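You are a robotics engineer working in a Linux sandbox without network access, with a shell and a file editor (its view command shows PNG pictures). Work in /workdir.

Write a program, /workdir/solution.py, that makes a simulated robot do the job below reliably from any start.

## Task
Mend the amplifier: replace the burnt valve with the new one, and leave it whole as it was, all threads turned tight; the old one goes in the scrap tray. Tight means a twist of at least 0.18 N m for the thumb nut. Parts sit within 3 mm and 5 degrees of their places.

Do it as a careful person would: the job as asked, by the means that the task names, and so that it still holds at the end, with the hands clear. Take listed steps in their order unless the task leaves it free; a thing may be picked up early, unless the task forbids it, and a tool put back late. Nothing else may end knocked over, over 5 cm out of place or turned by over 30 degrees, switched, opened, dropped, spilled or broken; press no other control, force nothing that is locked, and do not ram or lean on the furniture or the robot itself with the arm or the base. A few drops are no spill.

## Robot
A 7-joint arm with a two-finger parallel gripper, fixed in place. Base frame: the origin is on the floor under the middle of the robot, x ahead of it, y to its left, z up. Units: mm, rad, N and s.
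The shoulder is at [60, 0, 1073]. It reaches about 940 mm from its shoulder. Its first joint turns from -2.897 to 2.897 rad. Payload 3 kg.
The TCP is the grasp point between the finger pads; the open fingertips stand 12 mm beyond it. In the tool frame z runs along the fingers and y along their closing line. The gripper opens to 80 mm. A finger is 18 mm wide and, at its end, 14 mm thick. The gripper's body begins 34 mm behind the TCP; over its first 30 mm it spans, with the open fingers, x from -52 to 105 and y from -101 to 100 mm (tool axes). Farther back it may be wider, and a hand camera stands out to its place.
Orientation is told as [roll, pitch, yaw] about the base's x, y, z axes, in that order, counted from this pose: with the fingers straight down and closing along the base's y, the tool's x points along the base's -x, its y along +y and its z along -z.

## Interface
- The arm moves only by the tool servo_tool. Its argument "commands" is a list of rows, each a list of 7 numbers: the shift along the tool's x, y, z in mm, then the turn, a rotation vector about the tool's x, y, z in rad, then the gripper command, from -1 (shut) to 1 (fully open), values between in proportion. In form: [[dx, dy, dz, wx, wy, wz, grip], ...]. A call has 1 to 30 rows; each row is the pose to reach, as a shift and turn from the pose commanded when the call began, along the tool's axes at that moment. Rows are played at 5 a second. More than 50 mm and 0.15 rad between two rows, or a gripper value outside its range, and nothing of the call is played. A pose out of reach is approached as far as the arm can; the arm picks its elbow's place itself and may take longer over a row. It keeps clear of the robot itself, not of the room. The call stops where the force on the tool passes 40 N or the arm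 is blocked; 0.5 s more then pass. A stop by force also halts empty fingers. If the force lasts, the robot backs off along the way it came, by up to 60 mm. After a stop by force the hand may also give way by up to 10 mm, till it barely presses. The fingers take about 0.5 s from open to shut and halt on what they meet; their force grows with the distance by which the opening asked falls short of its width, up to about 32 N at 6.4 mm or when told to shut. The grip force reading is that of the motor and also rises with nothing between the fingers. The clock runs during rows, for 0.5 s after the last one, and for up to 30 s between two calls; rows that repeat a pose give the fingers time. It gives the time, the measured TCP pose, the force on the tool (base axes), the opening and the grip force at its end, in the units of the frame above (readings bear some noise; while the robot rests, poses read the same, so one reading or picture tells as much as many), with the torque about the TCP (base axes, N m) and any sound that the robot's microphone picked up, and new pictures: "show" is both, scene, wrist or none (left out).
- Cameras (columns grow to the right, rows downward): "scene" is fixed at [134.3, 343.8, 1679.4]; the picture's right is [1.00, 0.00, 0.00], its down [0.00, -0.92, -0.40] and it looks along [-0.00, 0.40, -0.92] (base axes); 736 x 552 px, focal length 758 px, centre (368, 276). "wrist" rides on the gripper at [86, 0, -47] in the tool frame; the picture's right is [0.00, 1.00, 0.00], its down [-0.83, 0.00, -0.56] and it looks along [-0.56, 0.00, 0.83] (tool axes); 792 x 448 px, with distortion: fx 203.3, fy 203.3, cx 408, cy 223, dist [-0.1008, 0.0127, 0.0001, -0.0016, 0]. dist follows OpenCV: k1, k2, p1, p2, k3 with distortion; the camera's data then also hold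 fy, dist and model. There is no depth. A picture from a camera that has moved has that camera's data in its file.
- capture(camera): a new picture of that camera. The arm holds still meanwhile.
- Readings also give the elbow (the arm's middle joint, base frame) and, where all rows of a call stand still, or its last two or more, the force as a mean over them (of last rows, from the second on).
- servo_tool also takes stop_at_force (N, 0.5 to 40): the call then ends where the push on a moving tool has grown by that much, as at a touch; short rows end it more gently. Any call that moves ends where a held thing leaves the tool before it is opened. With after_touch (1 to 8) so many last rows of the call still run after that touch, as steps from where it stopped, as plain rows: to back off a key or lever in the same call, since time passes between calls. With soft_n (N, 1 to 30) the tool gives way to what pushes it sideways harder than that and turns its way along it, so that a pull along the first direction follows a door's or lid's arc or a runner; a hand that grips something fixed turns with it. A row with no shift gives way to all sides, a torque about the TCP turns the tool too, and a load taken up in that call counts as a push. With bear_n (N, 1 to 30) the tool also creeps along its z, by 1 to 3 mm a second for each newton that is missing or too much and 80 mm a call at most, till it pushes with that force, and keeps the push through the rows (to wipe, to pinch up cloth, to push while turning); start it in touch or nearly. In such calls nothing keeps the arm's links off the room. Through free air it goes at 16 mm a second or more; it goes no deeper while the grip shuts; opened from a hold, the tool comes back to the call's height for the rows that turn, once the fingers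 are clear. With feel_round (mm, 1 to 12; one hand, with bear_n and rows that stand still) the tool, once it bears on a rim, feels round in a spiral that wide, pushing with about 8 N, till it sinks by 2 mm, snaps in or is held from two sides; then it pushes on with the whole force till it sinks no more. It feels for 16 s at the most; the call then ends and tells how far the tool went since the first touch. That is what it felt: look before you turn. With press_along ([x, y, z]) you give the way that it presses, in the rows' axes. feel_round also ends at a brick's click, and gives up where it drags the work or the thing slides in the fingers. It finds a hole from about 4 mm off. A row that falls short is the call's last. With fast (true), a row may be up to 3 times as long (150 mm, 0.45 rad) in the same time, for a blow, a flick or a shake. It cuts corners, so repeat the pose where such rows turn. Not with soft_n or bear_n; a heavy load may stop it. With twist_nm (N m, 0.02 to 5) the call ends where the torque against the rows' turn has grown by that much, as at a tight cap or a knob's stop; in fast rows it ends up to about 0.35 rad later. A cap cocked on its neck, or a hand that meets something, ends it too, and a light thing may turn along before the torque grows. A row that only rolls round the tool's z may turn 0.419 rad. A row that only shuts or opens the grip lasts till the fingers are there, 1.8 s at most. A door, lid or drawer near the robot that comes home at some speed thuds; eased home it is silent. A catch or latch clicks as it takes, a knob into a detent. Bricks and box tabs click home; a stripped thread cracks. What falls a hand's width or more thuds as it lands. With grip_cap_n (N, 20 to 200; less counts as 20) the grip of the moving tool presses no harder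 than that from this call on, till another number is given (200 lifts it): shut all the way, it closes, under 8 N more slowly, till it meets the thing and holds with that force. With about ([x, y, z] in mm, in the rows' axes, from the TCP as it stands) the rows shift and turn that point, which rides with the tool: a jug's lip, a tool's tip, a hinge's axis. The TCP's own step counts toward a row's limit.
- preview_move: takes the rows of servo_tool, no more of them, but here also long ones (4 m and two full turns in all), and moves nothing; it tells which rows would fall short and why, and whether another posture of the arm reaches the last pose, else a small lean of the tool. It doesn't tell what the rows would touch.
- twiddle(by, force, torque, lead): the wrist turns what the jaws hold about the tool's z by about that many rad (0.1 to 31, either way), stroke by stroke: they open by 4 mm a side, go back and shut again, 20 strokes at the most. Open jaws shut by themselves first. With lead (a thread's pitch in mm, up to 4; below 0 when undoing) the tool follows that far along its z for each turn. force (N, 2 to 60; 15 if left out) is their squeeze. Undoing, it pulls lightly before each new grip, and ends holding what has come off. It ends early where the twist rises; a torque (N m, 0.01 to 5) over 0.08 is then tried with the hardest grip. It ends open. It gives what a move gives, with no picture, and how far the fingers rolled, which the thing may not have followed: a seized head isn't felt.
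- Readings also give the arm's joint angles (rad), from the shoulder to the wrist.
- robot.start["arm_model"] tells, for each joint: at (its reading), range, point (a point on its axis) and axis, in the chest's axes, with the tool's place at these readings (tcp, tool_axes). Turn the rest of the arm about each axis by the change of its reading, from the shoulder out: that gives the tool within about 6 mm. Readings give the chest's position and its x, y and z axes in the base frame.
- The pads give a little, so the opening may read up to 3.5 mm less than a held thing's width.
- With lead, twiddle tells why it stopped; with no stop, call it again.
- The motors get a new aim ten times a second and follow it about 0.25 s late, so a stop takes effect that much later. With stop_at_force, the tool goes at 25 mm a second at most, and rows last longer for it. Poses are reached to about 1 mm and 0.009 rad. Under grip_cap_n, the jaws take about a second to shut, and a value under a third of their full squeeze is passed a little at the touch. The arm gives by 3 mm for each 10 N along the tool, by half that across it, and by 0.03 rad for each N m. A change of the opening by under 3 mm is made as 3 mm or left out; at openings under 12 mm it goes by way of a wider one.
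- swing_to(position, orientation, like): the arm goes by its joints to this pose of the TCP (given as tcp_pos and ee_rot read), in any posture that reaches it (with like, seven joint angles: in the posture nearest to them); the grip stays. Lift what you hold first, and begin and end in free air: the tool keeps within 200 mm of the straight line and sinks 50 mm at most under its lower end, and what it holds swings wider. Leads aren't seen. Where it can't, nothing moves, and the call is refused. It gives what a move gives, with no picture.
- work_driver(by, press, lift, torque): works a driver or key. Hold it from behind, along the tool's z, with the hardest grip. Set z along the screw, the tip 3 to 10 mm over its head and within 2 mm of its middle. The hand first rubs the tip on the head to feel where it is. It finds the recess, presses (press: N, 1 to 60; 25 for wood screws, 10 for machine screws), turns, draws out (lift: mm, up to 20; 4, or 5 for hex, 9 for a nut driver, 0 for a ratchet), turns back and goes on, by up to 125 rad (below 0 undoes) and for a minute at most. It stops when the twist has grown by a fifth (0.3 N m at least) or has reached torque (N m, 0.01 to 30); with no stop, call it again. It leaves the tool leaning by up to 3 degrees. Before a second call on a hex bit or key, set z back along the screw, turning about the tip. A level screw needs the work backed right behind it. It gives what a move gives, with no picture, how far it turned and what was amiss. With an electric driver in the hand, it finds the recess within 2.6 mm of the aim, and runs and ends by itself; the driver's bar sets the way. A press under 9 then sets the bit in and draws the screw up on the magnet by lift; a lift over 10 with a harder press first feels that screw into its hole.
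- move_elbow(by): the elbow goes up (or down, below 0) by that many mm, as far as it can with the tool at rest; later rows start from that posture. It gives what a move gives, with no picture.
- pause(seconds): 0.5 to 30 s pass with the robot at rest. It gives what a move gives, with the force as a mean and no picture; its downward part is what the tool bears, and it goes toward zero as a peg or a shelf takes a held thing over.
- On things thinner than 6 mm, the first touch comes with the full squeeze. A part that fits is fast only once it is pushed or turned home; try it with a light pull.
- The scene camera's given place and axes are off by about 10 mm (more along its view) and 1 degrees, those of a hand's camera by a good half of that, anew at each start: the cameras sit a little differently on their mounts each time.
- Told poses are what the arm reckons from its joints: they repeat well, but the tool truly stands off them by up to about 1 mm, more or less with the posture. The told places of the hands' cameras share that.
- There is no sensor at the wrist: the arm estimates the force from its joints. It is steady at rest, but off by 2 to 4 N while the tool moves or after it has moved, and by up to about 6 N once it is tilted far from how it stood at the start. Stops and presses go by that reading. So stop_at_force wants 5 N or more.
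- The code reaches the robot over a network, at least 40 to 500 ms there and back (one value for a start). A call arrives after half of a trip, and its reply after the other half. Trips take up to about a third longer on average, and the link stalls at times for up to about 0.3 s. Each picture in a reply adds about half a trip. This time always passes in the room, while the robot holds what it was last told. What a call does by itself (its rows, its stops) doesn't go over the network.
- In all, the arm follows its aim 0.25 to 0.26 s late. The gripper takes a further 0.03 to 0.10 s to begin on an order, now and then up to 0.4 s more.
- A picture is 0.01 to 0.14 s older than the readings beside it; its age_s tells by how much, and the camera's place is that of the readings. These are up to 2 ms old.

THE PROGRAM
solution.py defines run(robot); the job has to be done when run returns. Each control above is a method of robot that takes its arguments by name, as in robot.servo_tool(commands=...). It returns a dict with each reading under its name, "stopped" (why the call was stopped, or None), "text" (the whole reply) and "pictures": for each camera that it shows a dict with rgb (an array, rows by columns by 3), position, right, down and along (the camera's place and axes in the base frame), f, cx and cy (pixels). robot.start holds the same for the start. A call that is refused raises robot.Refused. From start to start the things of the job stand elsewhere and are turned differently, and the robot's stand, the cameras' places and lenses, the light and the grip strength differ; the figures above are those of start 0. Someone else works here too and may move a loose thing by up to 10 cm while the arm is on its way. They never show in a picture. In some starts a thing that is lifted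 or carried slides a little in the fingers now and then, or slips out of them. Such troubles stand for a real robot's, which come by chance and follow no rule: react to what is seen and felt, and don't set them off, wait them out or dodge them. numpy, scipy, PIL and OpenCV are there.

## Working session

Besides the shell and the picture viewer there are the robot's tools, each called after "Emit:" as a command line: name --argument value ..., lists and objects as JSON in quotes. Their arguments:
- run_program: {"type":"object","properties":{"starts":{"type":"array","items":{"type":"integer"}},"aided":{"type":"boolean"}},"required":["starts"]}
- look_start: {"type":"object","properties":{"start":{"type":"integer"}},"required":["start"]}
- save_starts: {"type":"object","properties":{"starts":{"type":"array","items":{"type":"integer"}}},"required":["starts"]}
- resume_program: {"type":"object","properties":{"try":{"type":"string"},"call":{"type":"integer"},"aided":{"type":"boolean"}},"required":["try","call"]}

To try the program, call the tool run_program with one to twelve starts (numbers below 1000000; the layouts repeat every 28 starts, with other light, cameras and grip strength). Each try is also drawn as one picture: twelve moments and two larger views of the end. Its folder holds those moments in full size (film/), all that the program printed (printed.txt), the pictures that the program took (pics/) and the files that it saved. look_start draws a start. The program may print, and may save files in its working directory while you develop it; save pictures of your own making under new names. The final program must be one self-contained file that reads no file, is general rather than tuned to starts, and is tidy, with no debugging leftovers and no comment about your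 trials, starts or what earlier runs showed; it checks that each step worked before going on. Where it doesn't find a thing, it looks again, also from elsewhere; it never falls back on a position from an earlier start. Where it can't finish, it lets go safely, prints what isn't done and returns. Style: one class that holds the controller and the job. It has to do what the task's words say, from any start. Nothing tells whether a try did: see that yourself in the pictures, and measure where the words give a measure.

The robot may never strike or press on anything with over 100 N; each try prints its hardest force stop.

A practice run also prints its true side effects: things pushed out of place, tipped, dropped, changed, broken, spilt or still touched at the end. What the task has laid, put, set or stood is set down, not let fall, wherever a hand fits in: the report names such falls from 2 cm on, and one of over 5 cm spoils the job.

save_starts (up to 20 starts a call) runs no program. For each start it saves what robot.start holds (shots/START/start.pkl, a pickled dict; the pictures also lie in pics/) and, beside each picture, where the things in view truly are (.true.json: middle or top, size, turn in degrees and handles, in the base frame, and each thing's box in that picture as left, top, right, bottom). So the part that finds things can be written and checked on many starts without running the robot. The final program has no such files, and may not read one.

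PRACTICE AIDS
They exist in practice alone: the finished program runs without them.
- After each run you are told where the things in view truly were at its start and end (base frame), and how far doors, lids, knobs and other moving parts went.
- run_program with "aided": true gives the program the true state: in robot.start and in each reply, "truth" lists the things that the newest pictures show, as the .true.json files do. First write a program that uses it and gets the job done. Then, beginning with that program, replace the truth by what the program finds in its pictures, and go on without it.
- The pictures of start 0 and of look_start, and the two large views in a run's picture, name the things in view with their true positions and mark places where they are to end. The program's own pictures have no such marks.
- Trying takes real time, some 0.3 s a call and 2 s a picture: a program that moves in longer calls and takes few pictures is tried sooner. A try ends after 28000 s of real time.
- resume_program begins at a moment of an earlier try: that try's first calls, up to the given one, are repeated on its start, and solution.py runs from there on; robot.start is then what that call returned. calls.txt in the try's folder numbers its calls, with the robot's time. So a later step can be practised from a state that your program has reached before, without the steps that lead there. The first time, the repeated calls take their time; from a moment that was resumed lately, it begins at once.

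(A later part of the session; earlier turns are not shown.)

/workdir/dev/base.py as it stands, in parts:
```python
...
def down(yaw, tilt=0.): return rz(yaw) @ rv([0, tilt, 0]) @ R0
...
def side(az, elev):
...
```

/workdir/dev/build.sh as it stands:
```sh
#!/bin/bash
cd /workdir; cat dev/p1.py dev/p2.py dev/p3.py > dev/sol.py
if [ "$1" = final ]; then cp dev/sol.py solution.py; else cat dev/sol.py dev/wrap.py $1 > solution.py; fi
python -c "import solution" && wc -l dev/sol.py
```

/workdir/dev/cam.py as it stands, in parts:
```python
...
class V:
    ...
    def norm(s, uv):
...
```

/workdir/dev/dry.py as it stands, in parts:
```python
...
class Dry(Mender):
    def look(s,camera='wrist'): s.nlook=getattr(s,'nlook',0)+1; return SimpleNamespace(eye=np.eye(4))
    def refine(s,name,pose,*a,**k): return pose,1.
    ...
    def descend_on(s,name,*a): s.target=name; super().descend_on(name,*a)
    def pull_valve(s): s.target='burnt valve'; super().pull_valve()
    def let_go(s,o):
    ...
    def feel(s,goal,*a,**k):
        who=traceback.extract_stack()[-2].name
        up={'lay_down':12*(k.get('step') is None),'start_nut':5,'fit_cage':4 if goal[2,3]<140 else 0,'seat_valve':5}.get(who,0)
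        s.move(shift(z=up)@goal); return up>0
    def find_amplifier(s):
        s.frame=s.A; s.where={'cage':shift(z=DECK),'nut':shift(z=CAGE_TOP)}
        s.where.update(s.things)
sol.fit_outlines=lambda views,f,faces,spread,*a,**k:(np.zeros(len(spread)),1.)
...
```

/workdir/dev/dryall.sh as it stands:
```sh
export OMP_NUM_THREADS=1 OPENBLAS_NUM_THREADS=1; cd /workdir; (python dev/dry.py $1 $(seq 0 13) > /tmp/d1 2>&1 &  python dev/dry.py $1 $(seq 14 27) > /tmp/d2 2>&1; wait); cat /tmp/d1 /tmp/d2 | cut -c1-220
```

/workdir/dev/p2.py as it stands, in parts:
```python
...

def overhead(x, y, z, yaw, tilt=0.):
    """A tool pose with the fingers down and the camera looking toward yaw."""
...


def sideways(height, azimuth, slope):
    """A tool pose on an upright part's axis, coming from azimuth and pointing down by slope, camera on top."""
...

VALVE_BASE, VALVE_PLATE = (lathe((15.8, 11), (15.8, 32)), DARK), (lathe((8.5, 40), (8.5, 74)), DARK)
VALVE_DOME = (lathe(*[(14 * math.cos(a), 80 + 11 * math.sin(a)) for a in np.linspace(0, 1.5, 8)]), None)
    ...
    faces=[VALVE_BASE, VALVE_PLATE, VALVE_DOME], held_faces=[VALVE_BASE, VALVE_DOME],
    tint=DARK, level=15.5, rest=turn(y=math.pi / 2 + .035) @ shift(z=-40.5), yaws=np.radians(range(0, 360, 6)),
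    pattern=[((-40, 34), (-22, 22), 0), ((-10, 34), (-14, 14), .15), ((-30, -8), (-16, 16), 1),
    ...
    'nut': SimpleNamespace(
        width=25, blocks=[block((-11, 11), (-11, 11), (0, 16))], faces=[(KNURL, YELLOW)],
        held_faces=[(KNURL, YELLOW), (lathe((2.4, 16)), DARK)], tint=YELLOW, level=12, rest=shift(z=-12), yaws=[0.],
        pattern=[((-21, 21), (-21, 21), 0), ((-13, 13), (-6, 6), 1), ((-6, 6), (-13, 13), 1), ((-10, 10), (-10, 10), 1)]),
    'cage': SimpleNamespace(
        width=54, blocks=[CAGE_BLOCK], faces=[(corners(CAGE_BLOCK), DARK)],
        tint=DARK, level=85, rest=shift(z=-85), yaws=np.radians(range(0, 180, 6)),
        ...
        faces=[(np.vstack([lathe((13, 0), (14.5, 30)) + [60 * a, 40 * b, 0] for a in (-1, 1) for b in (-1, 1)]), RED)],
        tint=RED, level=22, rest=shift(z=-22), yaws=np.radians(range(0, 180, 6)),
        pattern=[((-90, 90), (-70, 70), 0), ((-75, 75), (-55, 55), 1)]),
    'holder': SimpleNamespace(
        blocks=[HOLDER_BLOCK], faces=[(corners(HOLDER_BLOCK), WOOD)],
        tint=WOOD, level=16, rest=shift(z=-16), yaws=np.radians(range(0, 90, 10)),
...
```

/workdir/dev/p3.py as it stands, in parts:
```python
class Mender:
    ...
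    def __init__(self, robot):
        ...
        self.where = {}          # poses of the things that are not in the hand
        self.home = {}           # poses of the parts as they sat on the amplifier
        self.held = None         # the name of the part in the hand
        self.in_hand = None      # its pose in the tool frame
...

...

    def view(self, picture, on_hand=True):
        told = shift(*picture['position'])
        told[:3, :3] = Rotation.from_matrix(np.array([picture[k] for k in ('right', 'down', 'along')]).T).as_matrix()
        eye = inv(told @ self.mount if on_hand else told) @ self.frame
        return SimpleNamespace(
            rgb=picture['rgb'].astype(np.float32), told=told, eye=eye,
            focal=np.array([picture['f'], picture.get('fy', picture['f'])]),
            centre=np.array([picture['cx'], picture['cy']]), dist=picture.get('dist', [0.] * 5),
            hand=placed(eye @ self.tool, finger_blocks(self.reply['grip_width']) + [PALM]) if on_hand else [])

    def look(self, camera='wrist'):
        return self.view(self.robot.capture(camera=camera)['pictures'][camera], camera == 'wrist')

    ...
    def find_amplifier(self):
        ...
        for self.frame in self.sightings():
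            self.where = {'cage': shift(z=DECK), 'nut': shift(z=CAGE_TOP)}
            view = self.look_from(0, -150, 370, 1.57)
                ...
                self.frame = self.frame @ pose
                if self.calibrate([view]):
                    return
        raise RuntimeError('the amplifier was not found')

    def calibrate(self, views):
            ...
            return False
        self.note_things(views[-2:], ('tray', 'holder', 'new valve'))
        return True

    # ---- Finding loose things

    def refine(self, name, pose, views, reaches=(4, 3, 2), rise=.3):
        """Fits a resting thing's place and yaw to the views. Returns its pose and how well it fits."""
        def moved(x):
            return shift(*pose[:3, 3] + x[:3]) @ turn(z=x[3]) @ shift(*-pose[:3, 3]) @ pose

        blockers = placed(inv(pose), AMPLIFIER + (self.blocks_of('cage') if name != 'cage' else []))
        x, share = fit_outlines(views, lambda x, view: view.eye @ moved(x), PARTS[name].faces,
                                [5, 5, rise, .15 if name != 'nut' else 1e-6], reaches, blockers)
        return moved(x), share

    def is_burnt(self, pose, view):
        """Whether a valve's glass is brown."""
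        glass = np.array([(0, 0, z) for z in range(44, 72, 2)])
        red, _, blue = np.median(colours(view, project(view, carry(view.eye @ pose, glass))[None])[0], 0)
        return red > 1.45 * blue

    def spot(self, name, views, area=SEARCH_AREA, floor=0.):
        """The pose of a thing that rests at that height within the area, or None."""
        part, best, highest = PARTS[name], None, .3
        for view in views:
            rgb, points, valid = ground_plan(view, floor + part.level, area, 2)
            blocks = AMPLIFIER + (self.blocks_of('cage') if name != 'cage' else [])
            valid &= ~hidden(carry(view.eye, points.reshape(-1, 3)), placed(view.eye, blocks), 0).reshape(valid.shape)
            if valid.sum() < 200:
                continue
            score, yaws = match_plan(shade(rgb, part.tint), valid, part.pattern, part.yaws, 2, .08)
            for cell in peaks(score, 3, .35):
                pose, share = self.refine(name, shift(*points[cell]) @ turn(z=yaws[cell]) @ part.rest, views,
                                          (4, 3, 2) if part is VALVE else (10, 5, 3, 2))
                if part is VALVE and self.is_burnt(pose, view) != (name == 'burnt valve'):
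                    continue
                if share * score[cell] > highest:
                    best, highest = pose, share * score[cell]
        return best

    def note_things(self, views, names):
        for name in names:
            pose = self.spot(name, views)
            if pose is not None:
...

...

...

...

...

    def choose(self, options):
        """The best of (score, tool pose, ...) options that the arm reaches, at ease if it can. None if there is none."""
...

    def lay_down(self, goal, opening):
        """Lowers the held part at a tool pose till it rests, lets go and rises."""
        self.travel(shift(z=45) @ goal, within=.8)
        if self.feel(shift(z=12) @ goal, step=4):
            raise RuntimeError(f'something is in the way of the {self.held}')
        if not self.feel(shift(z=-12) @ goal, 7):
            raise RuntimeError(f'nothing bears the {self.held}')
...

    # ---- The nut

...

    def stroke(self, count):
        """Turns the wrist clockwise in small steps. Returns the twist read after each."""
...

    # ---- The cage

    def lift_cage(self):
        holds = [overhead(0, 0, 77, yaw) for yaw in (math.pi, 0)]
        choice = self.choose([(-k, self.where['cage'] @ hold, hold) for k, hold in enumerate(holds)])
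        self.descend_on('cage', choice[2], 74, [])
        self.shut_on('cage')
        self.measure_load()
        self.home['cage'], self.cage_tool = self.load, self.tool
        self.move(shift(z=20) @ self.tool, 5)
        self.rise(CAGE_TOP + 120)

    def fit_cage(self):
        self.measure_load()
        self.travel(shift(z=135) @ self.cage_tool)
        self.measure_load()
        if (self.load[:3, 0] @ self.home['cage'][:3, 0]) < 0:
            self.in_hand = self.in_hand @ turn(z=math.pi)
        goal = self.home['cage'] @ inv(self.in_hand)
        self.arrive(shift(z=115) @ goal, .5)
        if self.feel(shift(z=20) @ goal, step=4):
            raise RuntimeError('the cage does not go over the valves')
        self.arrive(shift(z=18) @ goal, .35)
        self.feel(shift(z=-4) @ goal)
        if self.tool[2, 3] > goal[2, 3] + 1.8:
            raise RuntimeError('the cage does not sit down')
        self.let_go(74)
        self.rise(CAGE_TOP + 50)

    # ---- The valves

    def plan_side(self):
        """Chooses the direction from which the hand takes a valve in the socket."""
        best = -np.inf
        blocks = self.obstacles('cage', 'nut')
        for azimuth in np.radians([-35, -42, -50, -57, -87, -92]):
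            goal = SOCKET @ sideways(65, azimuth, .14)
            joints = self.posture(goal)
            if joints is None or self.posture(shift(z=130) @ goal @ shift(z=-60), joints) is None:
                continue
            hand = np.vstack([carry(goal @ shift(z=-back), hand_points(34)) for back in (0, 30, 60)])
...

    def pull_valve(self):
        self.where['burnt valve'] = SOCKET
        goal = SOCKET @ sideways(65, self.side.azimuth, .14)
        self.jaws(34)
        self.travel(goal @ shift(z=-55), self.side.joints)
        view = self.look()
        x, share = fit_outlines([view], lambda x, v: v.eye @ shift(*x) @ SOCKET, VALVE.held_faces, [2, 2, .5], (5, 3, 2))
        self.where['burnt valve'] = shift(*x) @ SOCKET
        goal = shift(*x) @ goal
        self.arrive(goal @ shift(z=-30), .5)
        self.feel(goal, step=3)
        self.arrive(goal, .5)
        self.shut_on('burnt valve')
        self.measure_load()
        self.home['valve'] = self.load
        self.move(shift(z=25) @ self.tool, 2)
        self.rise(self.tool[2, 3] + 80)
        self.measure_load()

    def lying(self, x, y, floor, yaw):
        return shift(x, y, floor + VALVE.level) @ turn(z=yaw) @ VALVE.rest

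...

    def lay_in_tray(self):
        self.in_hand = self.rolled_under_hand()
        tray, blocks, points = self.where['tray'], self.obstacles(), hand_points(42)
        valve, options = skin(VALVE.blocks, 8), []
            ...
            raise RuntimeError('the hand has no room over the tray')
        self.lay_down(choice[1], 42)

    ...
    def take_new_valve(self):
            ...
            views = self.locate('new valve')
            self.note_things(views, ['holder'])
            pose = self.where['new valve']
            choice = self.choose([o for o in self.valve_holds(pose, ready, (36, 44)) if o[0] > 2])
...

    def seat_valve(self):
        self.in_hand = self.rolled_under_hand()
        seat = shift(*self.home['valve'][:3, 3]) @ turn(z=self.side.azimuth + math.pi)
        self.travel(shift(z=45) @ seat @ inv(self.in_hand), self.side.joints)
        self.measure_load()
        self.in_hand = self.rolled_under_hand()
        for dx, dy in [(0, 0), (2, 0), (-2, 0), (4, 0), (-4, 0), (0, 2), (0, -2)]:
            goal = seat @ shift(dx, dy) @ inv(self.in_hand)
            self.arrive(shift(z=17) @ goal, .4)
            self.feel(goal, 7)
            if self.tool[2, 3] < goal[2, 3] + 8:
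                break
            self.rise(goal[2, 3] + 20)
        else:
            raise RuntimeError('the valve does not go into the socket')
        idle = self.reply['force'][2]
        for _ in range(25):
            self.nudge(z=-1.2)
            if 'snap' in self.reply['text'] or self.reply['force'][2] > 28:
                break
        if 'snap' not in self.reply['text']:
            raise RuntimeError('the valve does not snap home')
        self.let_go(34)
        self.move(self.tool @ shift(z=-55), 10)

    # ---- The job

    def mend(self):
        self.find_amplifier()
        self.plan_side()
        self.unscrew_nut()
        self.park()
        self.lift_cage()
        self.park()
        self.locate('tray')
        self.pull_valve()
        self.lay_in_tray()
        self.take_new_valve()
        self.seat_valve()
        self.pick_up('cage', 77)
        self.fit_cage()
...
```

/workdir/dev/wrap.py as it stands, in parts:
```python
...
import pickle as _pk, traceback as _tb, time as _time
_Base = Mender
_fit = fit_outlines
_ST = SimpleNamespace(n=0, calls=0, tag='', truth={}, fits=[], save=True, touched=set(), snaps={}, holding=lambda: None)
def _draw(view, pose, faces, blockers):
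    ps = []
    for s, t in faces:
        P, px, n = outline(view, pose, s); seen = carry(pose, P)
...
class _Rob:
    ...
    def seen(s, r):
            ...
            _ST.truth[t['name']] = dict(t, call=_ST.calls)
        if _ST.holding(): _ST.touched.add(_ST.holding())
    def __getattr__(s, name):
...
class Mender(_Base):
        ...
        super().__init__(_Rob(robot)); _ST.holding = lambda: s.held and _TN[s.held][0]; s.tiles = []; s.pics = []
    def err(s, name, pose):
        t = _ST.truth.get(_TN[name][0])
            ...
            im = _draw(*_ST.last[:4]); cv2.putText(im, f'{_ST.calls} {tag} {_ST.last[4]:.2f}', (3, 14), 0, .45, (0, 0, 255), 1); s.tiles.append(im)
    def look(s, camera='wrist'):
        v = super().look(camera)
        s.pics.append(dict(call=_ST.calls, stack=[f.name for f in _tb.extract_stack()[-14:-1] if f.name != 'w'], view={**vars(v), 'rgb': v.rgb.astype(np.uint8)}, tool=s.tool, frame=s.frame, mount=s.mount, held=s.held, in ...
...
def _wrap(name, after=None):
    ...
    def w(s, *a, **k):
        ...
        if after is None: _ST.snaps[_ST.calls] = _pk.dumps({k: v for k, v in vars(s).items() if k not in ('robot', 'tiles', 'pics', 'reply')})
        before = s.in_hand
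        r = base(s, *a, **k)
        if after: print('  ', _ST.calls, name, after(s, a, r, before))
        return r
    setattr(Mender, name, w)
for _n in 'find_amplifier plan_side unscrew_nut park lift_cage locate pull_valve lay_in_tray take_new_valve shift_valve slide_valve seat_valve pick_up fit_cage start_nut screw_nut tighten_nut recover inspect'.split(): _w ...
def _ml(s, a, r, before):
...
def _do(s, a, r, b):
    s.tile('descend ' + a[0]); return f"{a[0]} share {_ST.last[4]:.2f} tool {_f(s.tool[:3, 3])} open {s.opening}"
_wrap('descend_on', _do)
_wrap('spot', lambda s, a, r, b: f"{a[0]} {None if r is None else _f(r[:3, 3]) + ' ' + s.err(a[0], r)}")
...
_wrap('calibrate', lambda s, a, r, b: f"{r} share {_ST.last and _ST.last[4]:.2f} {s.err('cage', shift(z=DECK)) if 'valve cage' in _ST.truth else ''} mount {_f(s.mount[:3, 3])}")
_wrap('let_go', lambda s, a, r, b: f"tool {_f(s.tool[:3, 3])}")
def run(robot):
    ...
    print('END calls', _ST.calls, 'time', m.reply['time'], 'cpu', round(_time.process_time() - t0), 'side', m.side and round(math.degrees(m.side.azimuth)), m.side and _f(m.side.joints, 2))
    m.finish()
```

```bash
cd /workdir && python - <<'E'
p=open('dev/p2.py').read()
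a=p.index("VALVE_BASE, VALVE_PLATE ="); b=p.index("    tint=DARK, level=15.5")
p=p[:a]+'''VALVE_BASE, VALVE_PLATE = (lathe((16, 11), (16, 32)), DARK), (lathe((8.5, 40), (8.5, 74)), DARK)
VALVE_DOME = (lathe((14.3, 77), *[(14.3 * math.cos(a), 80 + 12 * math.sin(a)) for a in np.linspace(0, 1.5, 8)]), None)
VALVE = SimpleNamespace(
    width=27.5, blocks=[block((-10, 10), (-10, 10), (0, 11)), block((-14, 14), (-15, 15), (11, 91))],
    faces=[VALVE_BASE, VALVE_PLATE, VALVE_DOME], held_faces=[VALVE_BASE, VALVE_DOME],
    core=rod(14.5, (12, 31)) + rod(7, (33, 76)) + rod(12.5, (78, 84)),
'''+p[b:]
p=p.replace('''def overhead(''','''def rod(radius, heights):
    """Boxes that together nearly fill an upright cylinder."""
    return [block((-.87 * radius, .87 * radius), (-radius / 2, radius / 2), heights, turn(z=k * math.pi / 3))
            for k in range(3)]


def between_pads(pose):
    """A part's pose in the tool frame, once the flat pads have centred and squared it."""
    y, z = (0, math.copysign(1, pose[1, 1]), 0), pose[:3, 2] * (1, 0, 1) / norm(pose[[0, 2], 2])
    squared = shift(pose[0, 3], 0, pose[2, 3])
    squared[:3, :3] = np.c_[np.cross(y, z), y, z]
    return squared


def overhead(''')
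p=p.replace("faces=[(KNURL, YELLOW)],\n","faces=[(KNURL, YELLOW)], core=[],\n").replace("faces=[(corners(CAGE_BLOCK), DARK)],","faces=[(corners(CAGE_BLOCK), DARK)], core=[],")
p=p.replace("        tint=RED,","        core=[], tint=RED,").replace("faces=[(corners(HOLDER_BLOCK), WOOD)],","faces=[(corners(HOLDER_BLOCK), WOOD)], core=[],")
open('dev/p2.py','w').write(p)

p=open('dev/p3.py').read()
head=p[:p.index("    # ---- Finding loose things")]
head=head.replace("""        self.home = {}           # poses of the parts as they sat on the amplifier
""","""        self.home = {}           # poses of the parts as the hand held them on the amplifier
        self.mounted = {'nut', 'cage', 'burnt valve'}
""")
head=head.replace("""        eye = inv(told @ self.mount if on_hand else told) @ self.frame
""","""        eye = inv(told @ self.mount if on_hand else told) @ self.frame
        hand = finger_blocks(self.reply['grip_width']) + [PALM]
        if self.held and not of_load:
            hand += placed(self.in_hand, PARTS[self.held].blocks)
""").replace("hand=placed(eye @ self.tool, finger_blocks(self.reply['grip_width']) + [PALM]) if on_hand else [])","hand=placed(eye @ self.tool, hand) if on_hand else [])")
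head=head.replace("def view(self, picture, on_hand=True):","def view(self, picture, on_hand=True, of_load=False):").replace("def look(self, camera='wrist'):","def look(self, camera='wrist', of_load=False):").replace("[camera], camera == 'wrist')","[camera], camera == 'wrist', of_load)")
head=head.replace("self.where = {'cage': shift(z=DECK), 'nut': shift(z=CAGE_TOP)}","self.where = {'burnt valve': SOCKET, 'cage': shift(z=DECK), 'nut': shift(z=CAGE_TOP)}")
head=head.replace("""                if self.calibrate([view]):
                    return
""","""                if self.calibrate([view]):
                    return self.plan_side()
""")
head=head.replace("self.note_things(views[-2:], ('tray', 'holder', 'new valve'))","self.note_things(views[-2:])")
tail='''    # ---- Finding loose things

    def screens(self, name):
        """The boxes that may hide a thing."""
        return AMPLIFIER + (self.blocks_of('cage') if name != 'cage' else [])

    def refine(self, name, pose, views, reaches=(4, 3, 2), rise=.3):
        """Fits a resting thing's place and yaw to the views. Returns its pose and how well it fits."""
        def moved(x):
            return shift(*pose[:3, 3] + x[:3]) @ turn(z=x[3]) @ shift(*-pose[:3, 3]) @ pose

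        x, share = fit_outlines(views, lambda x, view: view.eye @ moved(x), PARTS[name].faces,
                                [5, 5, rise, .15 if name != 'nut' else 1e-6], reaches,
                                placed(inv(pose), self.screens(name)) + PARTS[name].core)
        return moved(x), share

    def is_burnt(self, pose, view):
        """Whether a valve's glass is brown."""
        glass = np.array([(0, 0, z) for z in range(44, 72, 2)])
        red, _, blue = np.median(colours(view, project(view, carry(view.eye @ pose, glass))[None])[0], 0)
        return red > 1.45 * blue

    def spot(self, name, views, area=SEARCH_AREA, floor=0.):
        """The pose of a thing that rests at that height within the area, or None."""
        part, best, highest = PARTS[name], None, .3
        for view in views:
            rgb, points, valid = ground_plan(view, floor + part.level, area, 2)
            screens = placed(view.eye, self.screens(name))
            valid &= ~hidden(carry(view.eye, points.reshape(-1, 3)), screens, 0).reshape(valid.shape)
            if valid.sum() < 200:
                continue
            score, yaws = match_plan(shade(rgb, part.tint), valid, part.pattern, part.yaws, 2, .08)
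            for cell in peaks(score, 3, .35):
                pose, share = self.refine(name, shift(*points[cell]) @ turn(z=yaws[cell]) @ part.rest, views,
                                          (4, 3, 2) if part is VALVE else (10, 5, 3, 2))
                if part is VALVE and self.is_burnt(pose, view) != (name == 'burnt valve'):
                    continue
                if share * score[cell] > highest:
                    best, highest = pose, share * score[cell]
        if name == 'cage' and best is not None and best[:3, 0] @ self.where[name][:3, 0] < 0:
            return best @ turn(z=math.pi)
        return best

    def note_things(self, views):
        """Brings the places of the loose things up to date, as far as the views show them."""
        for name in PARTS:
            if name != self.held and name not in self.mounted:
                pose = self.spot(name, views)
                if pose is not None:
                    self.where[name] = pose

    def survey(self):
        self.note_things([view for view in (self.look_from(*spot) for spot in BENCH_VIEWS) if view])

    def guesses(self, name):
        """Yields where a thing may be: where it was, then where it shows in views from more and more sides."""
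        if name in self.where:
            yield self.where[name]
        views = []
        for spots in [BENCH_VIEWS] + [[spot] for spot in SPARE_VIEWS]:
            views = views[-1:] + [view for view in (self.look_from(*spot) for spot in spots) if view]
            pose = self.spot(name, views)
            if pose is not None:
                yield pose

    def locate(self, name):
        """Finds a loose thing and measures its pose from near by. Returns the views that show it."""
        for guess in self.guesses(name):
            x, y, _ = carry(guess, corners(PARTS[name].blocks[0]).mean(0) if name == 'tray' else inv(PARTS[name].rest)[:3, 3])
            views = self.look_at(x, y, 290 if name in ('cage', 'tray') else 225)
            pose = self.spot(name, views, ((x - 150, x + 150), (y - 150, y + 150)))
            if pose is not None:
                self.where[name] = pose
                if norm((pose - guess)[:2, 3]) < 30:
                    return views
                return self.locate(name)
        raise RuntimeError(f'the {name} was not found')

    def confirm(self, name, views=()):
        """Checks in a new picture that a thing is still where it was, and measures it again."""
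        view = self.look()
        pose, share = self.refine(name, self.where[name], [view], (8, 4, 2))
        if share < .35 or norm((pose - self.where[name])[:2, 3]) > 7:
            raise RuntimeError(f'the {name} is no longer where it was')
        self.where[name], _ = self.refine(name, self.where[name], [*views, view])

    # ---- Taking and laying down

    def check_grip(self):
        if self.held and self.reply['grip_width'] < 15:
            name, self.where[self.held], self.held = self.held, self.load, None
            raise RuntimeError(f'the {name} slipped out of the fingers')

    def shut_on(self, name):
        self.jaws(0)
        if abs(self.reply['grip_width'] - PARTS[name].width) > 6:
            raise RuntimeError(f'the fingers missed the {name}')
        self.held, self.in_hand = name, between_pads(inv(self.tool) @ self.where.pop(name))

    def let_go(self, opening):
        if self.held:
            self.where[self.held], self.held = self.load, None
        self.jaws(opening)

    def measure_load(self):
        """Measures how the part sits between the fingers."""
        view, part, guess = self.look(of_load=True), PARTS[self.held], self.in_hand
        x, _ = fit_outlines([view], lambda x, v: v.eye @ self.tool @ motion(x) @ guess,
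                            getattr(part, 'held_faces', part.faces), [3, 1, 3, .01, .05, .02], (10, 6, 3, 2, 2), part.core)
        self.in_hand = between_pads(motion(x) @ guess)

    def descend_on(self, name, hold, opening, views=()):
        """Brings the open fingers round a thing, after a last look from just above it."""
        self.jaws(opening)
        self.travel(shift(z=45) @ self.where[name] @ hold)
        self.confirm(name, views)
        goal = self.where[name] @ hold
        self.arrive(shift(z=32) @ goal, .5)
        if self.feel(goal, step=3) and self.tool[2, 3] > goal[2, 3] + 4:
            raise RuntimeError(f'something is in the way of the fingers at the {name}')
        self.arrive(shift(z=max(0, self.tool[2, 3] - goal[2, 3])) @ goal, .6)

'''
a=p.index("    def choose("); b=p.index("    # ---- The nut")
tail+=p[a:b]
tail=tail.replace("""        self.travel(shift(z=45) @ goal, within=.8)
        if self.feel(shift(z=12) @ goal, step=4):""","""        self.travel(shift(z=45) @ goal, within=.8)
        if into:
            self.confirm(into)
        if self.feel(shift(z=12) @ goal, step=4):""").replace("def lay_down(self, goal, opening):","def lay_down(self, goal, opening, into=None):")
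tail+='''    def peck(self, goals, clear, depth):
        """Lowers the held part toward one tool pose after another, till it comes within a depth of one.
        Returns that pose, or None."""
        for goal in goals:
            self.arrive(shift(z=clear) @ goal, .35)
            self.feel(goal, 7)
            if self.tool[2, 3] < goal[2, 3] + depth:
                return goal
            self.rise(goal[2, 3] + clear + 3)
        return None

    # ---- The nut

    def over_stud(self, height):
        """The tool's pose over the stud, with the wrist in the middle of its range."""
        return overhead(*self.stud, height, self.outward(*self.stud) + .3)

    def twiddle(self, **options):
        self.reply = self.robot.twiddle(**options)
        self.opening = 0. if self.reply['grip_width'] < 30 else 36.
        return self.reply['stopped'] or ''

    def nut_lifts(self):
        """Whether a light pull raises the nut. If so, the fingers keep it."""
        start = self.tool
        self.jaws(0)
        if self.reply['grip_width'] > 20 and not self.feel(shift(z=8) @ start, 7, 1) and self.reply['force'][2] > -5:
            return True
        self.jaws(36)
        self.arrive(start, .6)
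        return False

    def unscrew_nut(self):
        self.descend_on('nut', inv(self.where['nut']) @ self.over_stud(CAGE_TOP + NUT_HOLD), 42)
        centres, risen = [], 0
        for _ in range(8):
            stop = self.twiddle(by=-10.5, force=20, lead=-THREAD_PITCH, **({'torque': .6} if risen < 1 else {}))
            if 'come off' in stop:
                break
            centres.append(self.tool[:2, 3])
            self.stud = np.mean(centres, 0)
            risen = min(THREAD_LENGTH, risen + abs(self.reply['fingers rolled']) * THREAD_PITCH / math.tau)
            self.arrive(self.over_stud(CAGE_TOP + NUT_HOLD + risen), .6)
            if (stop or risen == THREAD_LENGTH) and self.nut_lifts():
                break
        else:
            raise RuntimeError('the nut does not come off')
        self.held, self.in_hand = 'nut', FINGERS_DOWN @ shift(z=-NUT_HOLD)
        self.mounted.remove('nut')
        del self.where['nut']
        self.rise(CAGE_TOP + 50)
        self.measure_load()
        self.home['nut'] = self.in_hand

    def start_nut(self):
        """Lowers the held nut over the stud onto the start of its thread."""
        self.travel(self.over_stud(CAGE_TOP + 45))
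        self.measure_load()
        x, _, z = self.in_hand[:3, 3]
        rings = [(r * math.cos(a), r * math.sin(a)) for r in (1.3, 2.6) for a in np.arange(0, math.tau, 1.4 / r)]
        goals = [self.over_stud(CAGE_TOP) @ shift(dx - x, dy, -z) for dx, dy in [(0, 0)] + rings]
        if self.peck(goals, 17, THREAD_LENGTH + 3) is None:
            raise RuntimeError('the nut does not go over the stud')
        self.where['nut'], self.held = shift(*self.stud, CAGE_TOP), None
        self.mounted.add('nut')

    def screw_nut(self):
        for _ in range(8):
            stop = self.twiddle(by=12.5, force=15, lead=THREAD_PITCH, torque=.22)
            self.arrive(self.over_stud(max(self.tool[2, 3], CAGE_TOP + NUT_HOLD)), .6)
            if stop:
                return

'''
a=p.index("    def stroke("); b=p.index("    # ---- The cage")
tail+=p[a:b]
tail+='''    # ---- The cage

    def lift_cage(self):
        holds = [overhead(0, 0, CAGE_HOLD, yaw) for yaw in (math.pi, 0)]
        choice = self.choose([(-k, self.where['cage'] @ hold, hold) for k, hold in enumerate(holds)])
        self.descend_on('cage', choice[2], 74)
        self.shut_on('cage')
        self.measure_load()
        self.home['cage'] = shift(self.load[0, 3], self.stud[1], self.load[2, 3])
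        self.mounted.remove('cage')
        self.move(shift(z=20) @ self.tool, 5)
        self.rise(CAGE_TOP + 120)

    def settle_cage(self, goal):
        """Wiggles the cage under a light push till it drops between its tabs. Returns whether it is down."""
        for size in (.8, 1.4, 2., None):
            if self.tool[2, 3] < goal[2, 3] + 1.5 or size is None:
                return self.tool[2, 3] < goal[2, 3] + 1.5
            self.move(shift(z=self.tool[2, 3] - goal[2, 3]) @ goal)
            self.play([(0, size * math.sin(k * math.tau / 6), 0, 0, 0, size * .012 * math.sin(k * math.tau / 30))
                       for k in range(1, 31)], bear_n=5)

    def lower_cage(self):
        self.measure_load()
        self.travel(shift(z=135) @ self.home['cage'] @ inv(self.in_hand))
        self.measure_load()
        goal = self.home['cage'] @ inv(self.in_hand)
        self.arrive(shift(z=115) @ goal, .5)
        if self.feel(shift(z=20) @ goal, step=4):
            raise RuntimeError('the cage does not go over the valves')
        goal = self.peck([shift(dx, 0, -4) @ goal for dx in (0, 1.5, -1.5, 3, -3)], 22, 11)
        if goal is None or not self.settle_cage(shift(z=4) @ goal):
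            raise RuntimeError('the cage does not sit down')
        self.let_go(74)
        self.mounted.add('cage')
        self.rise(CAGE_TOP + 50)

    # ---- The valves

'''
a=p.index("    def plan_side("); b=p.index("    def pull_valve(")
tail+=p[a:b].replace("self.obstacles('cage', 'nut')","self.obstacles('cage', 'nut', 'burnt valve')")
tail+='''    def pull_valve(self):
        seated = SOCKET @ turn(z=self.side.azimuth + math.pi)
        hold = sideways(65, math.pi, .14)
        self.jaws(34)
        self.travel(seated @ hold @ shift(z=-55), self.side.joints)
        self.where['burnt valve'], _ = self.refine('burnt valve', seated, [self.look()], (5, 3, 2))
        goal = shift(*self.where['burnt valve'][:3, 3]) @ turn(z=self.side.azimuth + math.pi) @ hold
        self.arrive(goal @ shift(z=-30), .5)
        self.feel(goal, step=3)
        self.arrive(goal, .5)
        self.shut_on('burnt valve')
        self.measure_load()
        self.home['valve'] = shift(*self.load[:3, 3]) @ turn(z=self.side.azimuth + math.pi)
        self.move(shift(z=25) @ self.tool, 2)
        self.mounted.remove('burnt valve')
        self.rise(self.tool[2, 3] + 80)

    def lying(self, x, y, floor, yaw):
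        return shift(x, y, floor + VALVE.level) @ turn(z=yaw) @ VALVE.rest

'''
a=p.index("    def lay_in_tray("); b=p.index("    def seat_valve(")
t=p[a:b].replace("        self.in_hand = self.rolled_under_hand()\n","        self.locate('tray')\n        self.measure_load()\n").replace("self.lay_down(choice[1], 42)","self.lay_down(choice[1], 42, 'tray')")
t=t.replace("            self.note_things(views, ['holder'])\n","            self.note_things(views)\n")
tail+=t
tail+='''    def seat_valve(self):
        seat = self.home['valve']
        self.travel(shift(z=75) @ seat @ inv(self.in_hand), self.side.joints)
        self.measure_load()
        offsets = [(0, 0), (2, 0), (-2, 0), (0, 2), (0, -2), (4, 0), (-4, 0), (2, 2), (2, -2), (-2, 2), (-2, -2)]
        goal = self.peck([seat @ shift(dx, dy) @ inv(self.in_hand) for dx, dy in offsets], 17, 8)
        if goal is None:
            raise RuntimeError('the valve does not go into the socket')
        for _ in range(25):
            self.nudge(z=-1.2)
            if 'snap' in self.reply['text'] or self.reply['force'][2] > 28 or self.tool[2, 3] < goal[2, 3] - 4:
                break
        if 'snap' not in self.reply['text']:
            raise RuntimeError('the valve does not snap home')
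        self.let_go(34)
        self.mounted.add('new valve')
        self.move(self.tool @ shift(z=-55), 10)

    # ---- The job

    def remove_nut(self):
        if 'nut' in self.mounted:
            self.unscrew_nut()
        elif not self.held:
            self.pick_up('nut', NUT_HOLD)
        self.park()

    def remove_cage(self):
        if 'cage' in self.mounted:
            self.lift_cage()
        elif not self.held:
            self.pick_up('cage', CAGE_HOLD)
        self.park()

    def scrap_valve(self):
        if 'burnt valve' in self.mounted:
            self.survey()
            self.pull_valve()
        elif not self.held:
            raise RuntimeError('lost')
        self.lay_in_tray()

    def fit_valve(self):
        if not self.held:
            self.take_new_valve()
        self.seat_valve()

    def fit_cage(self):
        if not self.held:
            self.pick_up('cage', CAGE_HOLD)
        self.lower_cage()

    def fit_nut(self):
        if 'nut' in self.mounted:
            self.descend_on('nut', inv(self.where['nut']) @ self.over_stud(CAGE_TOP + NUT_HOLD), 42)
        else:
            if not self.held:
                self.pick_up('nut', NUT_HOLD)
            self.start_nut()
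        self.screw_nut()
        self.tighten_nut()
        self.rise(CRUISE)

    def recover(self):
        """Gets the hand clear and looks over the bench again."""
        if not self.held and self.reply['grip_width'] > 15:
            self.jaws(min(80, max(self.opening, self.reply['grip_width'] + 8)))
        self.move(self.raised(self.tool, self.tool[2, 3] + 110), 10)
        self.check_grip()
        self.survey()

    def mend(self):
        steps = [self.find_amplifier, self.remove_nut, self.remove_cage, self.scrap_valve, self.fit_valve, self.fit_cage,
                 self.fit_nut]
        for step in steps[getattr(self, 'done', 0):]:
            for _ in range(3):
                try:
                    step()
                    break
                except RuntimeError as trouble:
                    print('TROUBLE', trouble)
                    self.recover()
            else:
                print('NOT DONE')
                return
            self.done = getattr(self, 'done', 0) + 1


def run(robot):
    Mender(robot).mend()
'''
open('dev/p3.py','w').write(head+tail)
p=open('dev/wrap.py').read()
p=p.replace("def look(s, camera='wrist'):\n        v = super().look(camera)","def look(s, *a, **k):\n        v = super().look(*a, **k)")
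p=p.replace("pick_up fit_cage start_nut","pick_up lower_cage survey start_nut")
p=p.replace("_wrap('descend_on', _do)","_wrap('confirm', _do)").replace("tool {_f(s.tool[:3, 3])} open {s.opening}","{s.err(a[0], s.where[a[0]])}")
p=p.replace("_wrap('let_go'","_wrap('nut_lifts', lambda s, a, r, b: f\"{r} {s.reply['force']}\")\n_wrap('settle_cage', lambda s, a, r, b: f\"{r} {_f(s.tool[:3, 3])} goal {_f(a[0][:3, 3])}\")\n_wrap('let_go'")
p=p.replace("""        r = base(s, *a, **k)
""","""        try: r = base(s, *a, **k)
        except RuntimeError:
            if name == 'confirm': s.tile('FAILED ' + a[0])
            raise
""")
p=p.replace("def err(s, name, pose):","def shut_on(s, name):\n        super().shut_on(name); _ST.touched.add(_TN[name][0])\n    def err(s, name, pose):")
open('dev/wrap.py','w').write(p)
p=open('dev/dry.py').read()
p=p.replace("def look(s,camera='wrist')","def look(s,*a,**k)").replace("'start_nut':5,'fit_cage':4 if goal[2,3]<140 else 0,'seat_valve':5}","'peck':4}")
p=p.replace("s.where={'cage'","s.where={'burnt valve':SOCKET,'cage'").replace("s.where.update(s.things)","s.where.update(s.things); s.plan_side()\n    def recover(s): raise")
open('dev/dry.py','w').write(p)
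E
dev/build.sh; timeout 500 python dev/dry.py 0 0 5 22 17
cat > /tmp/g.py <<'E'
def go(m):
    def st(tag):
        v=m.look(); t=_ST.truth; print(tag,_f(m.tool[:3,3]),_f(np.degrees(rotvec(m.tool@inv(G)))),m.reply['force'],t['valve cage']['centre'],t['valve cage']['yaw'],t['valve cage']['tilt'],t['amplifier chassis']['centre'],t['amplifier chassis']['yaw'])
    G=shift(1.4,-.4,134.3)@overhead(0,0,0,0 if m.tool[0,0]<0 else math.pi)
    m.opening=0.
    st('start'); m.settle_cage(G); st('done')
    for dy,dyaw in ((0,0),(.5,0),(-.5,0),(1,0),(-1,0),(0,.012),(0,-.012),(1.2,.015),(-1.2,.015),(1.5,-.02)):
        g=shift(0,dy)@G@turn(z=dyaw)
        m.rise(G[2,3]+8); m.arrive(shift(z=8)@g,.3); m.feel(shift(z=-4)@g,7); st(f'down {dy} {dyaw}'); m.settle_cage(g); st('   then')
E
python dev/resume.py 020_start5 235 /tmp/g.py
```

```text
1187 dev/sol.py
0 ok calls 163 looks 20 worst (1.8, ['scrap_valve', 'lay_in_tray', 'lay_down']) az -42 cpu 15
5 ok calls 166 looks 20 worst (1.8, ['scrap_valve', 'lay_in_tray', 'lay_down']) az -92 cpu 16
22 ok calls 151 looks 17 worst (1.8, ['scrap_valve', 'lay_in_tray', 'lay_down']) az -35 cpu 13
17 ok calls 168 looks 20 worst (-1.2, ['scrap_valve', 'lay_in_tray', 'lay_down']) az -42 cpu 15
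1187 dev/sol.py
[0, 21, 36, 45, 58, 65, 70, 89, 99, 104, 122, 141, 203, 220]
```

Emit:
resume_program --try "020_start5" --call 235 --aided true

```text
start 5: the program ran to its end; ended at 707 s after 114 calls; force stops 0; side effects: va cage is still touched; picture: runs/022_start5/film.png
truly, at the start (base frame, mm): valve cage middle [456.0, 510.0, 844.0], turned -90.0 degrees; rectifier middle [456.0, 546.0, 828.0], turned -90.0 degrees; new valve middle [339.0, 413.0, 755.0], turned 161.0 degrees; thumb nut middle [456.0, 510.0, 898.0], turned -90.0 degrees; burnt valve middle [456.0, 474.0, 833.0], turned -90.0 degrees; scrap top [503.0, 255.0, 744.0], turned -90.0 degrees; machine head middle [329.0, 23.0, 764.0], turned -98.0 degrees; machine head middle [329.0, -50.0, 764.0], turned -85.0 degrees; scrap tray middle [503.0, 255.0, 755.0], turned -90.0 degrees; machine head middle [329.0, -115.0, 764.0], turned -94.0 degrees; valve holder middle [358.0, 290.0, 749.0], turned -90.0 degrees
truly, at the end (base frame, mm): valve cage middle [456.0, 510.0, 844.0], turned 91.0 degrees; rectifier middle [456.0, 546.0, 828.0], turned -90.0 degrees; new valve middle [458.0, 473.0, 833.0], turned 165.0 degrees; burnt valve middle [497.0, 249.0, 759.0], turned 178.0 degrees; amplifier chassis middle [490.0, 510.0, 821.0], turned -90.0 degrees; valve holder middle [358.0, 290.0, 749.0], turned -90.0 degrees; scrap tray middle [503.0, 255.0, 755.0], turned -90.0 degrees; leaflet middle [787.0, 319.0, 873.0], turned -84.0 degrees
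511.0, 844.0] 90.0 0 [490.0, 510.0, 821.0] -90.0
   276 settle_cage True [0.9,0.1,134.8] goal [1.4,0.6,134.3]
   then [0.9,0.1,134.8] [0.1,0.1,-0.3] [-0.7, -2.1, 0.7] [456.0, 511.0, 844.0] 90.0 0 [490.0, 510.0, 821.0] -90.0
   284 feel True at [1.2,-1.0,137.4] goal [1.4,-1.4,130.3] F [3.0, -0.9, -0.4]
down -1 0 [1.2,-1.0,137.4] [-0.0,0.3,0.1] [3.0, -0.9, -0.4] [455.0, 510.0, 847.0] 90.0 0 [490.0, 510.0, 821.0] -90.0
   287 settle_cage True [1.3,-1.1,135.0] goal [1.4,-1.4,134.3]
   then [1.3,-1.1,135.0] [0.3,-0.2,0.0] [4.8, -1.6, 3.7] [455.0, 510.0, 845.0] 90.0 1 [490.0, 510.0, 821.0] -90.0
   296 feel True at [1.8,0.2,134.7] goal [1.4,-0.4,130.3] F [-1.2, -1.5, 0.3]
down 0 0.012 [1.8,0.2,134.7] [-0.2,0.1,-0.7] [-1.2, -1.5, 0.3] [456.0, 510.0, 844.0] 89.0 0 [490.0, 510.0, 821.0] -90.0
   297 settle_cage True [1.8,0.2,134.7] goal [1.4,-0.4,134.3]
   then [1.8,0.2,134.7] [-0.2,0.1,-0.7] [-1.2, -1.5, 0.3] [456.0, 510.0, 844.0] 89.0 0 [490.0, 510.0, 821.0] -90.0
   305 feel True at [1.1,-0.5,137.4] goal [1.4,-0.4,130.3] F [-1.6, 0.0, 1.4]
down 0 -0.012 [1.1,-0.5,137.4] [-0.1,0.3,0.6] [-1.6, 0.0, 1.4] [456.0, 510.0, 847.0] 91.0 0 [490.0, 510.0, 821.0] -90.0
   308 settle_cage True [0.7,-0.3,134.3] goal [1.4,-0.4,134.3]
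   then [0.7,-0.3,134.3] [0.2,-0.1,0.8] [0.8, -1.1, 3.1] [456.0, 511.0, 844.0] 91.0 0 [490.0, 510.0, 821.0] -90.0
   315 feel True at [1.2,0.8,137.2] goal [1.4,0.8,130.3] F [-0.5, -0.7, 1.5]
down 1.2 0.015 [1.2,0.8,137.2] [0.2,0.2,-0.9] [-0.5, -0.7, 1.5] [457.0, 511.0, 847.0] 89.0 0 [490.0, 510.0, 821.0] -90.0
   320 settle_cage True [1.2,0.5,134.7] goal [1.4,0.8,134.3]
   then [1.2,0.5,134.7] [-0.4,-0.2,-0.7] [-6.3, -4.5, 5.0] [456.0, 511.0, 844.0] 89.0 0 [490.0, 510.0, 821.0] -90.0
   328 feel True at [1.4,-1.2,137.1] goal [1.4,-1.6,130.3] F [4.1, -0.9, 0.4]
down -1.2 0.015 [1.4,-1.2,137.1] [0.1,-0.4,-1.2] [4.1, -0.9, 0.4] [455.0, 510.0, 847.0] 89.0 0 [490.0, 510.0, 821.0] -90.0
   335 settle_cage False [1.0,-1.2,137.1] goal [1.4,-1.6,134.3]
   then [1.0,-1.2,137.1] [-0.1,0.0,-1.1] [5.7, -2.4, 3.3] [455.0, 510.0, 847.0] 89.0 0 [490.0, 510.0, 821.0] -90.0
   343 feel True at [1.2,0.8,137.1] goal [1.4,1.1,130.3] F [-4.3, -3.4, 1.3]
down 1.5 -0.02 [1.2,0.8,137.1] [0.1,-0.4,1.4] [-4.3, -3.4, 1.3] [457.0, 510.0, 847.0] 91.0 1 [490.0, 510.0, 821.0] -90.0
   348 settle_cage True [1.6,0.4,134.6] goal [1.4,1.1,134.3]
   then [1.6,0.4,134.6] [-0.5,0.2,0.7] [-6.4, -3.3, 3.3] [456.0, 510.0, 844.0] 91.0 1 [490.0, 510.0, 821.0] -90.0
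END calls 349 time 707.2
```

```bash
cd /workdir && grep -v feel runs/022_start5/printed.txt | cut -c1-170
```

```text
start [1.2,-0.0,137.4] [0.5,-0.2,-0.4] [-0.8, -0.2, 2.6] [456.0, 510.0, 847.0] 89.0 0 [490.0, 510.0, 821.0] -90.0
   238 settle_cage True [1.8,-0.4,134.7] goal [1.4,-0.4,134.3]
done [1.8,-0.4,134.7] [-0.1,-0.2,0.1] [-1.1, -0.5, 2.1] [456.0, 510.0, 844.0] 90.0 0 [490.0, 510.0, 821.0] -90.0
down 0 0 [1.0,0.1,134.4] [0.0,0.1,-0.1] [-0.5, 0.1, 1.3] [456.0, 511.0, 844.0] 90.0 0 [490.0, 510.0, 821.0] -90.0
   248 settle_cage True [1.0,0.1,134.4] goal [1.4,-0.4,134.3]
   then [1.0,0.1,134.4] [0.0,0.1,-0.1] [-0.5, 0.1, 1.3] [456.0, 511.0, 844.0] 90.0 0 [490.0, 510.0, 821.0] -90.0
down 0.5 0 [1.8,0.3,134.3] [0.1,0.2,-0.0] [-1.0, 0.8, 2.1] [456.0, 510.0, 844.0] 90.0 0 [490.0, 510.0, 821.0] -90.0
   257 settle_cage True [1.8,0.3,134.3] goal [1.4,0.1,134.3]
   then [1.8,0.3,134.3] [0.1,0.2,-0.0] [-1.0, 0.8, 2.1] [456.0, 510.0, 844.0] 90.0 0 [490.0, 510.0, 821.0] -90.0
down -0.5 0 [1.2,-0.8,137.1] [-0.0,0.1,0.0] [0.6, 0.1, 1.7] [455.0, 510.0, 847.0] 90.0 0 [490.0, 510.0, 821.0] -90.0
   268 settle_cage True [1.5,-0.7,134.4] goal [1.4,-0.9,134.3]
   then [1.5,-0.7,134.4] [0.1,0.3,-0.1] [0.6, -0.6, 3.7] [456.0, 510.0, 844.0] 90.0 0 [490.0, 510.0, 821.0] -90.0
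down 1 0 [0.9,0.1,134.8] [0.1,0.1,-0.3] [-0.7, -2.1, 0.7] [456.0, 511.0, 844.0] 90.0 0 [490.0, 510.0, 821.0] -90.0
   276 settle_cage True [0.9,0.1,134.8] goal [1.4,0.6,134.3]
   then [0.9,0.1,134.8] [0.1,0.1,-0.3] [-0.7, -2.1, 0.7] [456.0, 511.0, 844.0] 90.0 0 [490.0, 510.0, 821.0] -90.0
down -1 0 [1.2,-1.0,137.4] [-0.0,0.3,0.1] [3.0, -0.9, -0.4] [455.0, 510.0, 847.0] 90.0 0 [490.0, 510.0, 821.0] -90.0
   287 settle_cage True [1.3,-1.1,135.0] goal [1.4,-1.4,134.3]
   then [1.3,-1.1,135.0] [0.3,-0.2,0.0] [4.8, -1.6, 3.7] [455.0, 510.0, 845.0] 90.0 1 [490.0, 510.0, 821.0] -90.0
down 0 0.012 [1.8,0.2,134.7] [-0.2,0.1,-0.7] [-1.2, -1.5, 0.3] [456.0, 510.0, 844.0] 89.0 0 [490.0, 510.0, 821.0] -90.0
   297 settle_cage True [1.8,0.2,134.7] goal [1.4,-0.4,134.3]
   then [1.8,0.2,134.7] [-0.2,0.1,-0.7] [-1.2, -1.5, 0.3] [456.0, 510.0, 844.0] 89.0 0 [490.0, 510.0, 821.0] -90.0
down 0 -0.012 [1.1,-0.5,137.4] [-0.1,0.3,0.6] [-1.6, 0.0, 1.4] [456.0, 510.0, 847.0] 91.0 0 [490.0, 510.0, 821.0] -90.0
   308 settle_cage True [0.7,-0.3,134.3] goal [1.4,-0.4,134.3]
   then [0.7,-0.3,134.3] [0.2,-0.1,0.8] [0.8, -1.1, 3.1] [456.0, 511.0, 844.0] 91.0 0 [490.0, 510.0, 821.0] -90.0
down 1.2 0.015 [1.2,0.8,137.2] [0.2,0.2,-0.9] [-0.5, -0.7, 1.5] [457.0, 511.0, 847.0] 89.0 0 [490.0, 510.0, 821.0] -90.0
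   320 settle_cage True [1.2,0.5,134.7] goal [1.4,0.8,134.3]
   then [1.2,0.5,134.7] [-0.4,-0.2,-0.7] [-6.3, -4.5, 5.0] [456.0, 511.0, 844.0] 89.0 0 [490.0, 510.0, 821.0] -90.0
down -1.2 0.015 [1.4,-1.2,137.1] [0.1,-0.4,-1.2] [4.1, -0.9, 0.4] [455.0, 510.0, 847.0] 89.0 0 [490.0, 510.0, 821.0] -90.0
   335 settle_cage False [1.0,-1.2,137.1] goal [1.4,-1.6,134.3]
   then [1.0,-1.2,137.1] [-0.1,0.0,-1.1] [5.7, -2.4, 3.3] [455.0, 510.0, 847.0] 89.0 0 [490.0, 510.0, 821.0] -90.0
down 1.5 -0.02 [1.2,0.8,137.1] [0.1,-0.4,1.4] [-4.3, -3.4, 1.3] [457.0, 510.0, 847.0] 91.0 1 [490.0, 510.0, 821.0] -90.0
   348 settle_cage True [1.6,0.4,134.6] goal [1.4,1.1,134.3]
   then [1.6,0.4,134.6] [-0.5,0.2,0.7] [-6.4, -3.3, 3.3] [456.0, 510.0, 844.0] 91.0 1 [490.0, 510.0, 821.0] -90.0
END calls 349 time 707.2
```

```bash
cd /workdir && sed -i 's/for size in (.8, 1.4, 2., None):/for size in (.8, 1.4, 2., 2.8, None):/; s/shift(self.load\[0, 3\], self.stud\[1\], self.load\[2, 3\])/shift(self.load[0, 3], (self.load[1, 3] + self.stud[1]) \/ 2, self.load[2, 3])/' dev/p3.py && python - <<'E'
p=open('/workdir/dev/wrap.py').read()
p=p.replace("    m.finish()\n","    m.finish(); print(' ' * 3000 + '\\nSUMMARY', _ST.notes, 'done', getattr(m, 'done', 0))\n") if 'SUMMARY' not in p else p
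p=p.replace("_Base = Mender\n","""_Base = Mender
import builtins as _bi
def print(*a):
    _bi.print(*a); t = ' '.join(map(str, a))
    if any(k in t for k in ('TROUBLE', 'MOVED', 'FAILED', 'thud', 'Not done', 'Trying')) and 'SUMMARY' not in t: _ST.notes.append(f'{_ST.calls}:' + t.strip()[-110:])
""").replace("snaps={},","snaps={}, notes=[],").replace("def twiddle","def twiddle")
p=p.replace("        if _ST.holding(): _ST.touched.add(_ST.holding())","        if _ST.holding(): _ST.touched.add(_ST.holding())")
p=p.replace("""        before = s.in_hand
""","""        before = s.in_hand
        if name in ('twiddle', 'nut_lifts'): _ST.touched.add('thumb nut')
""")
open('/workdir/dev/wrap.py','w').write(p)
E
dev/build.sh
```

```text
1187 dev/sol.py
```

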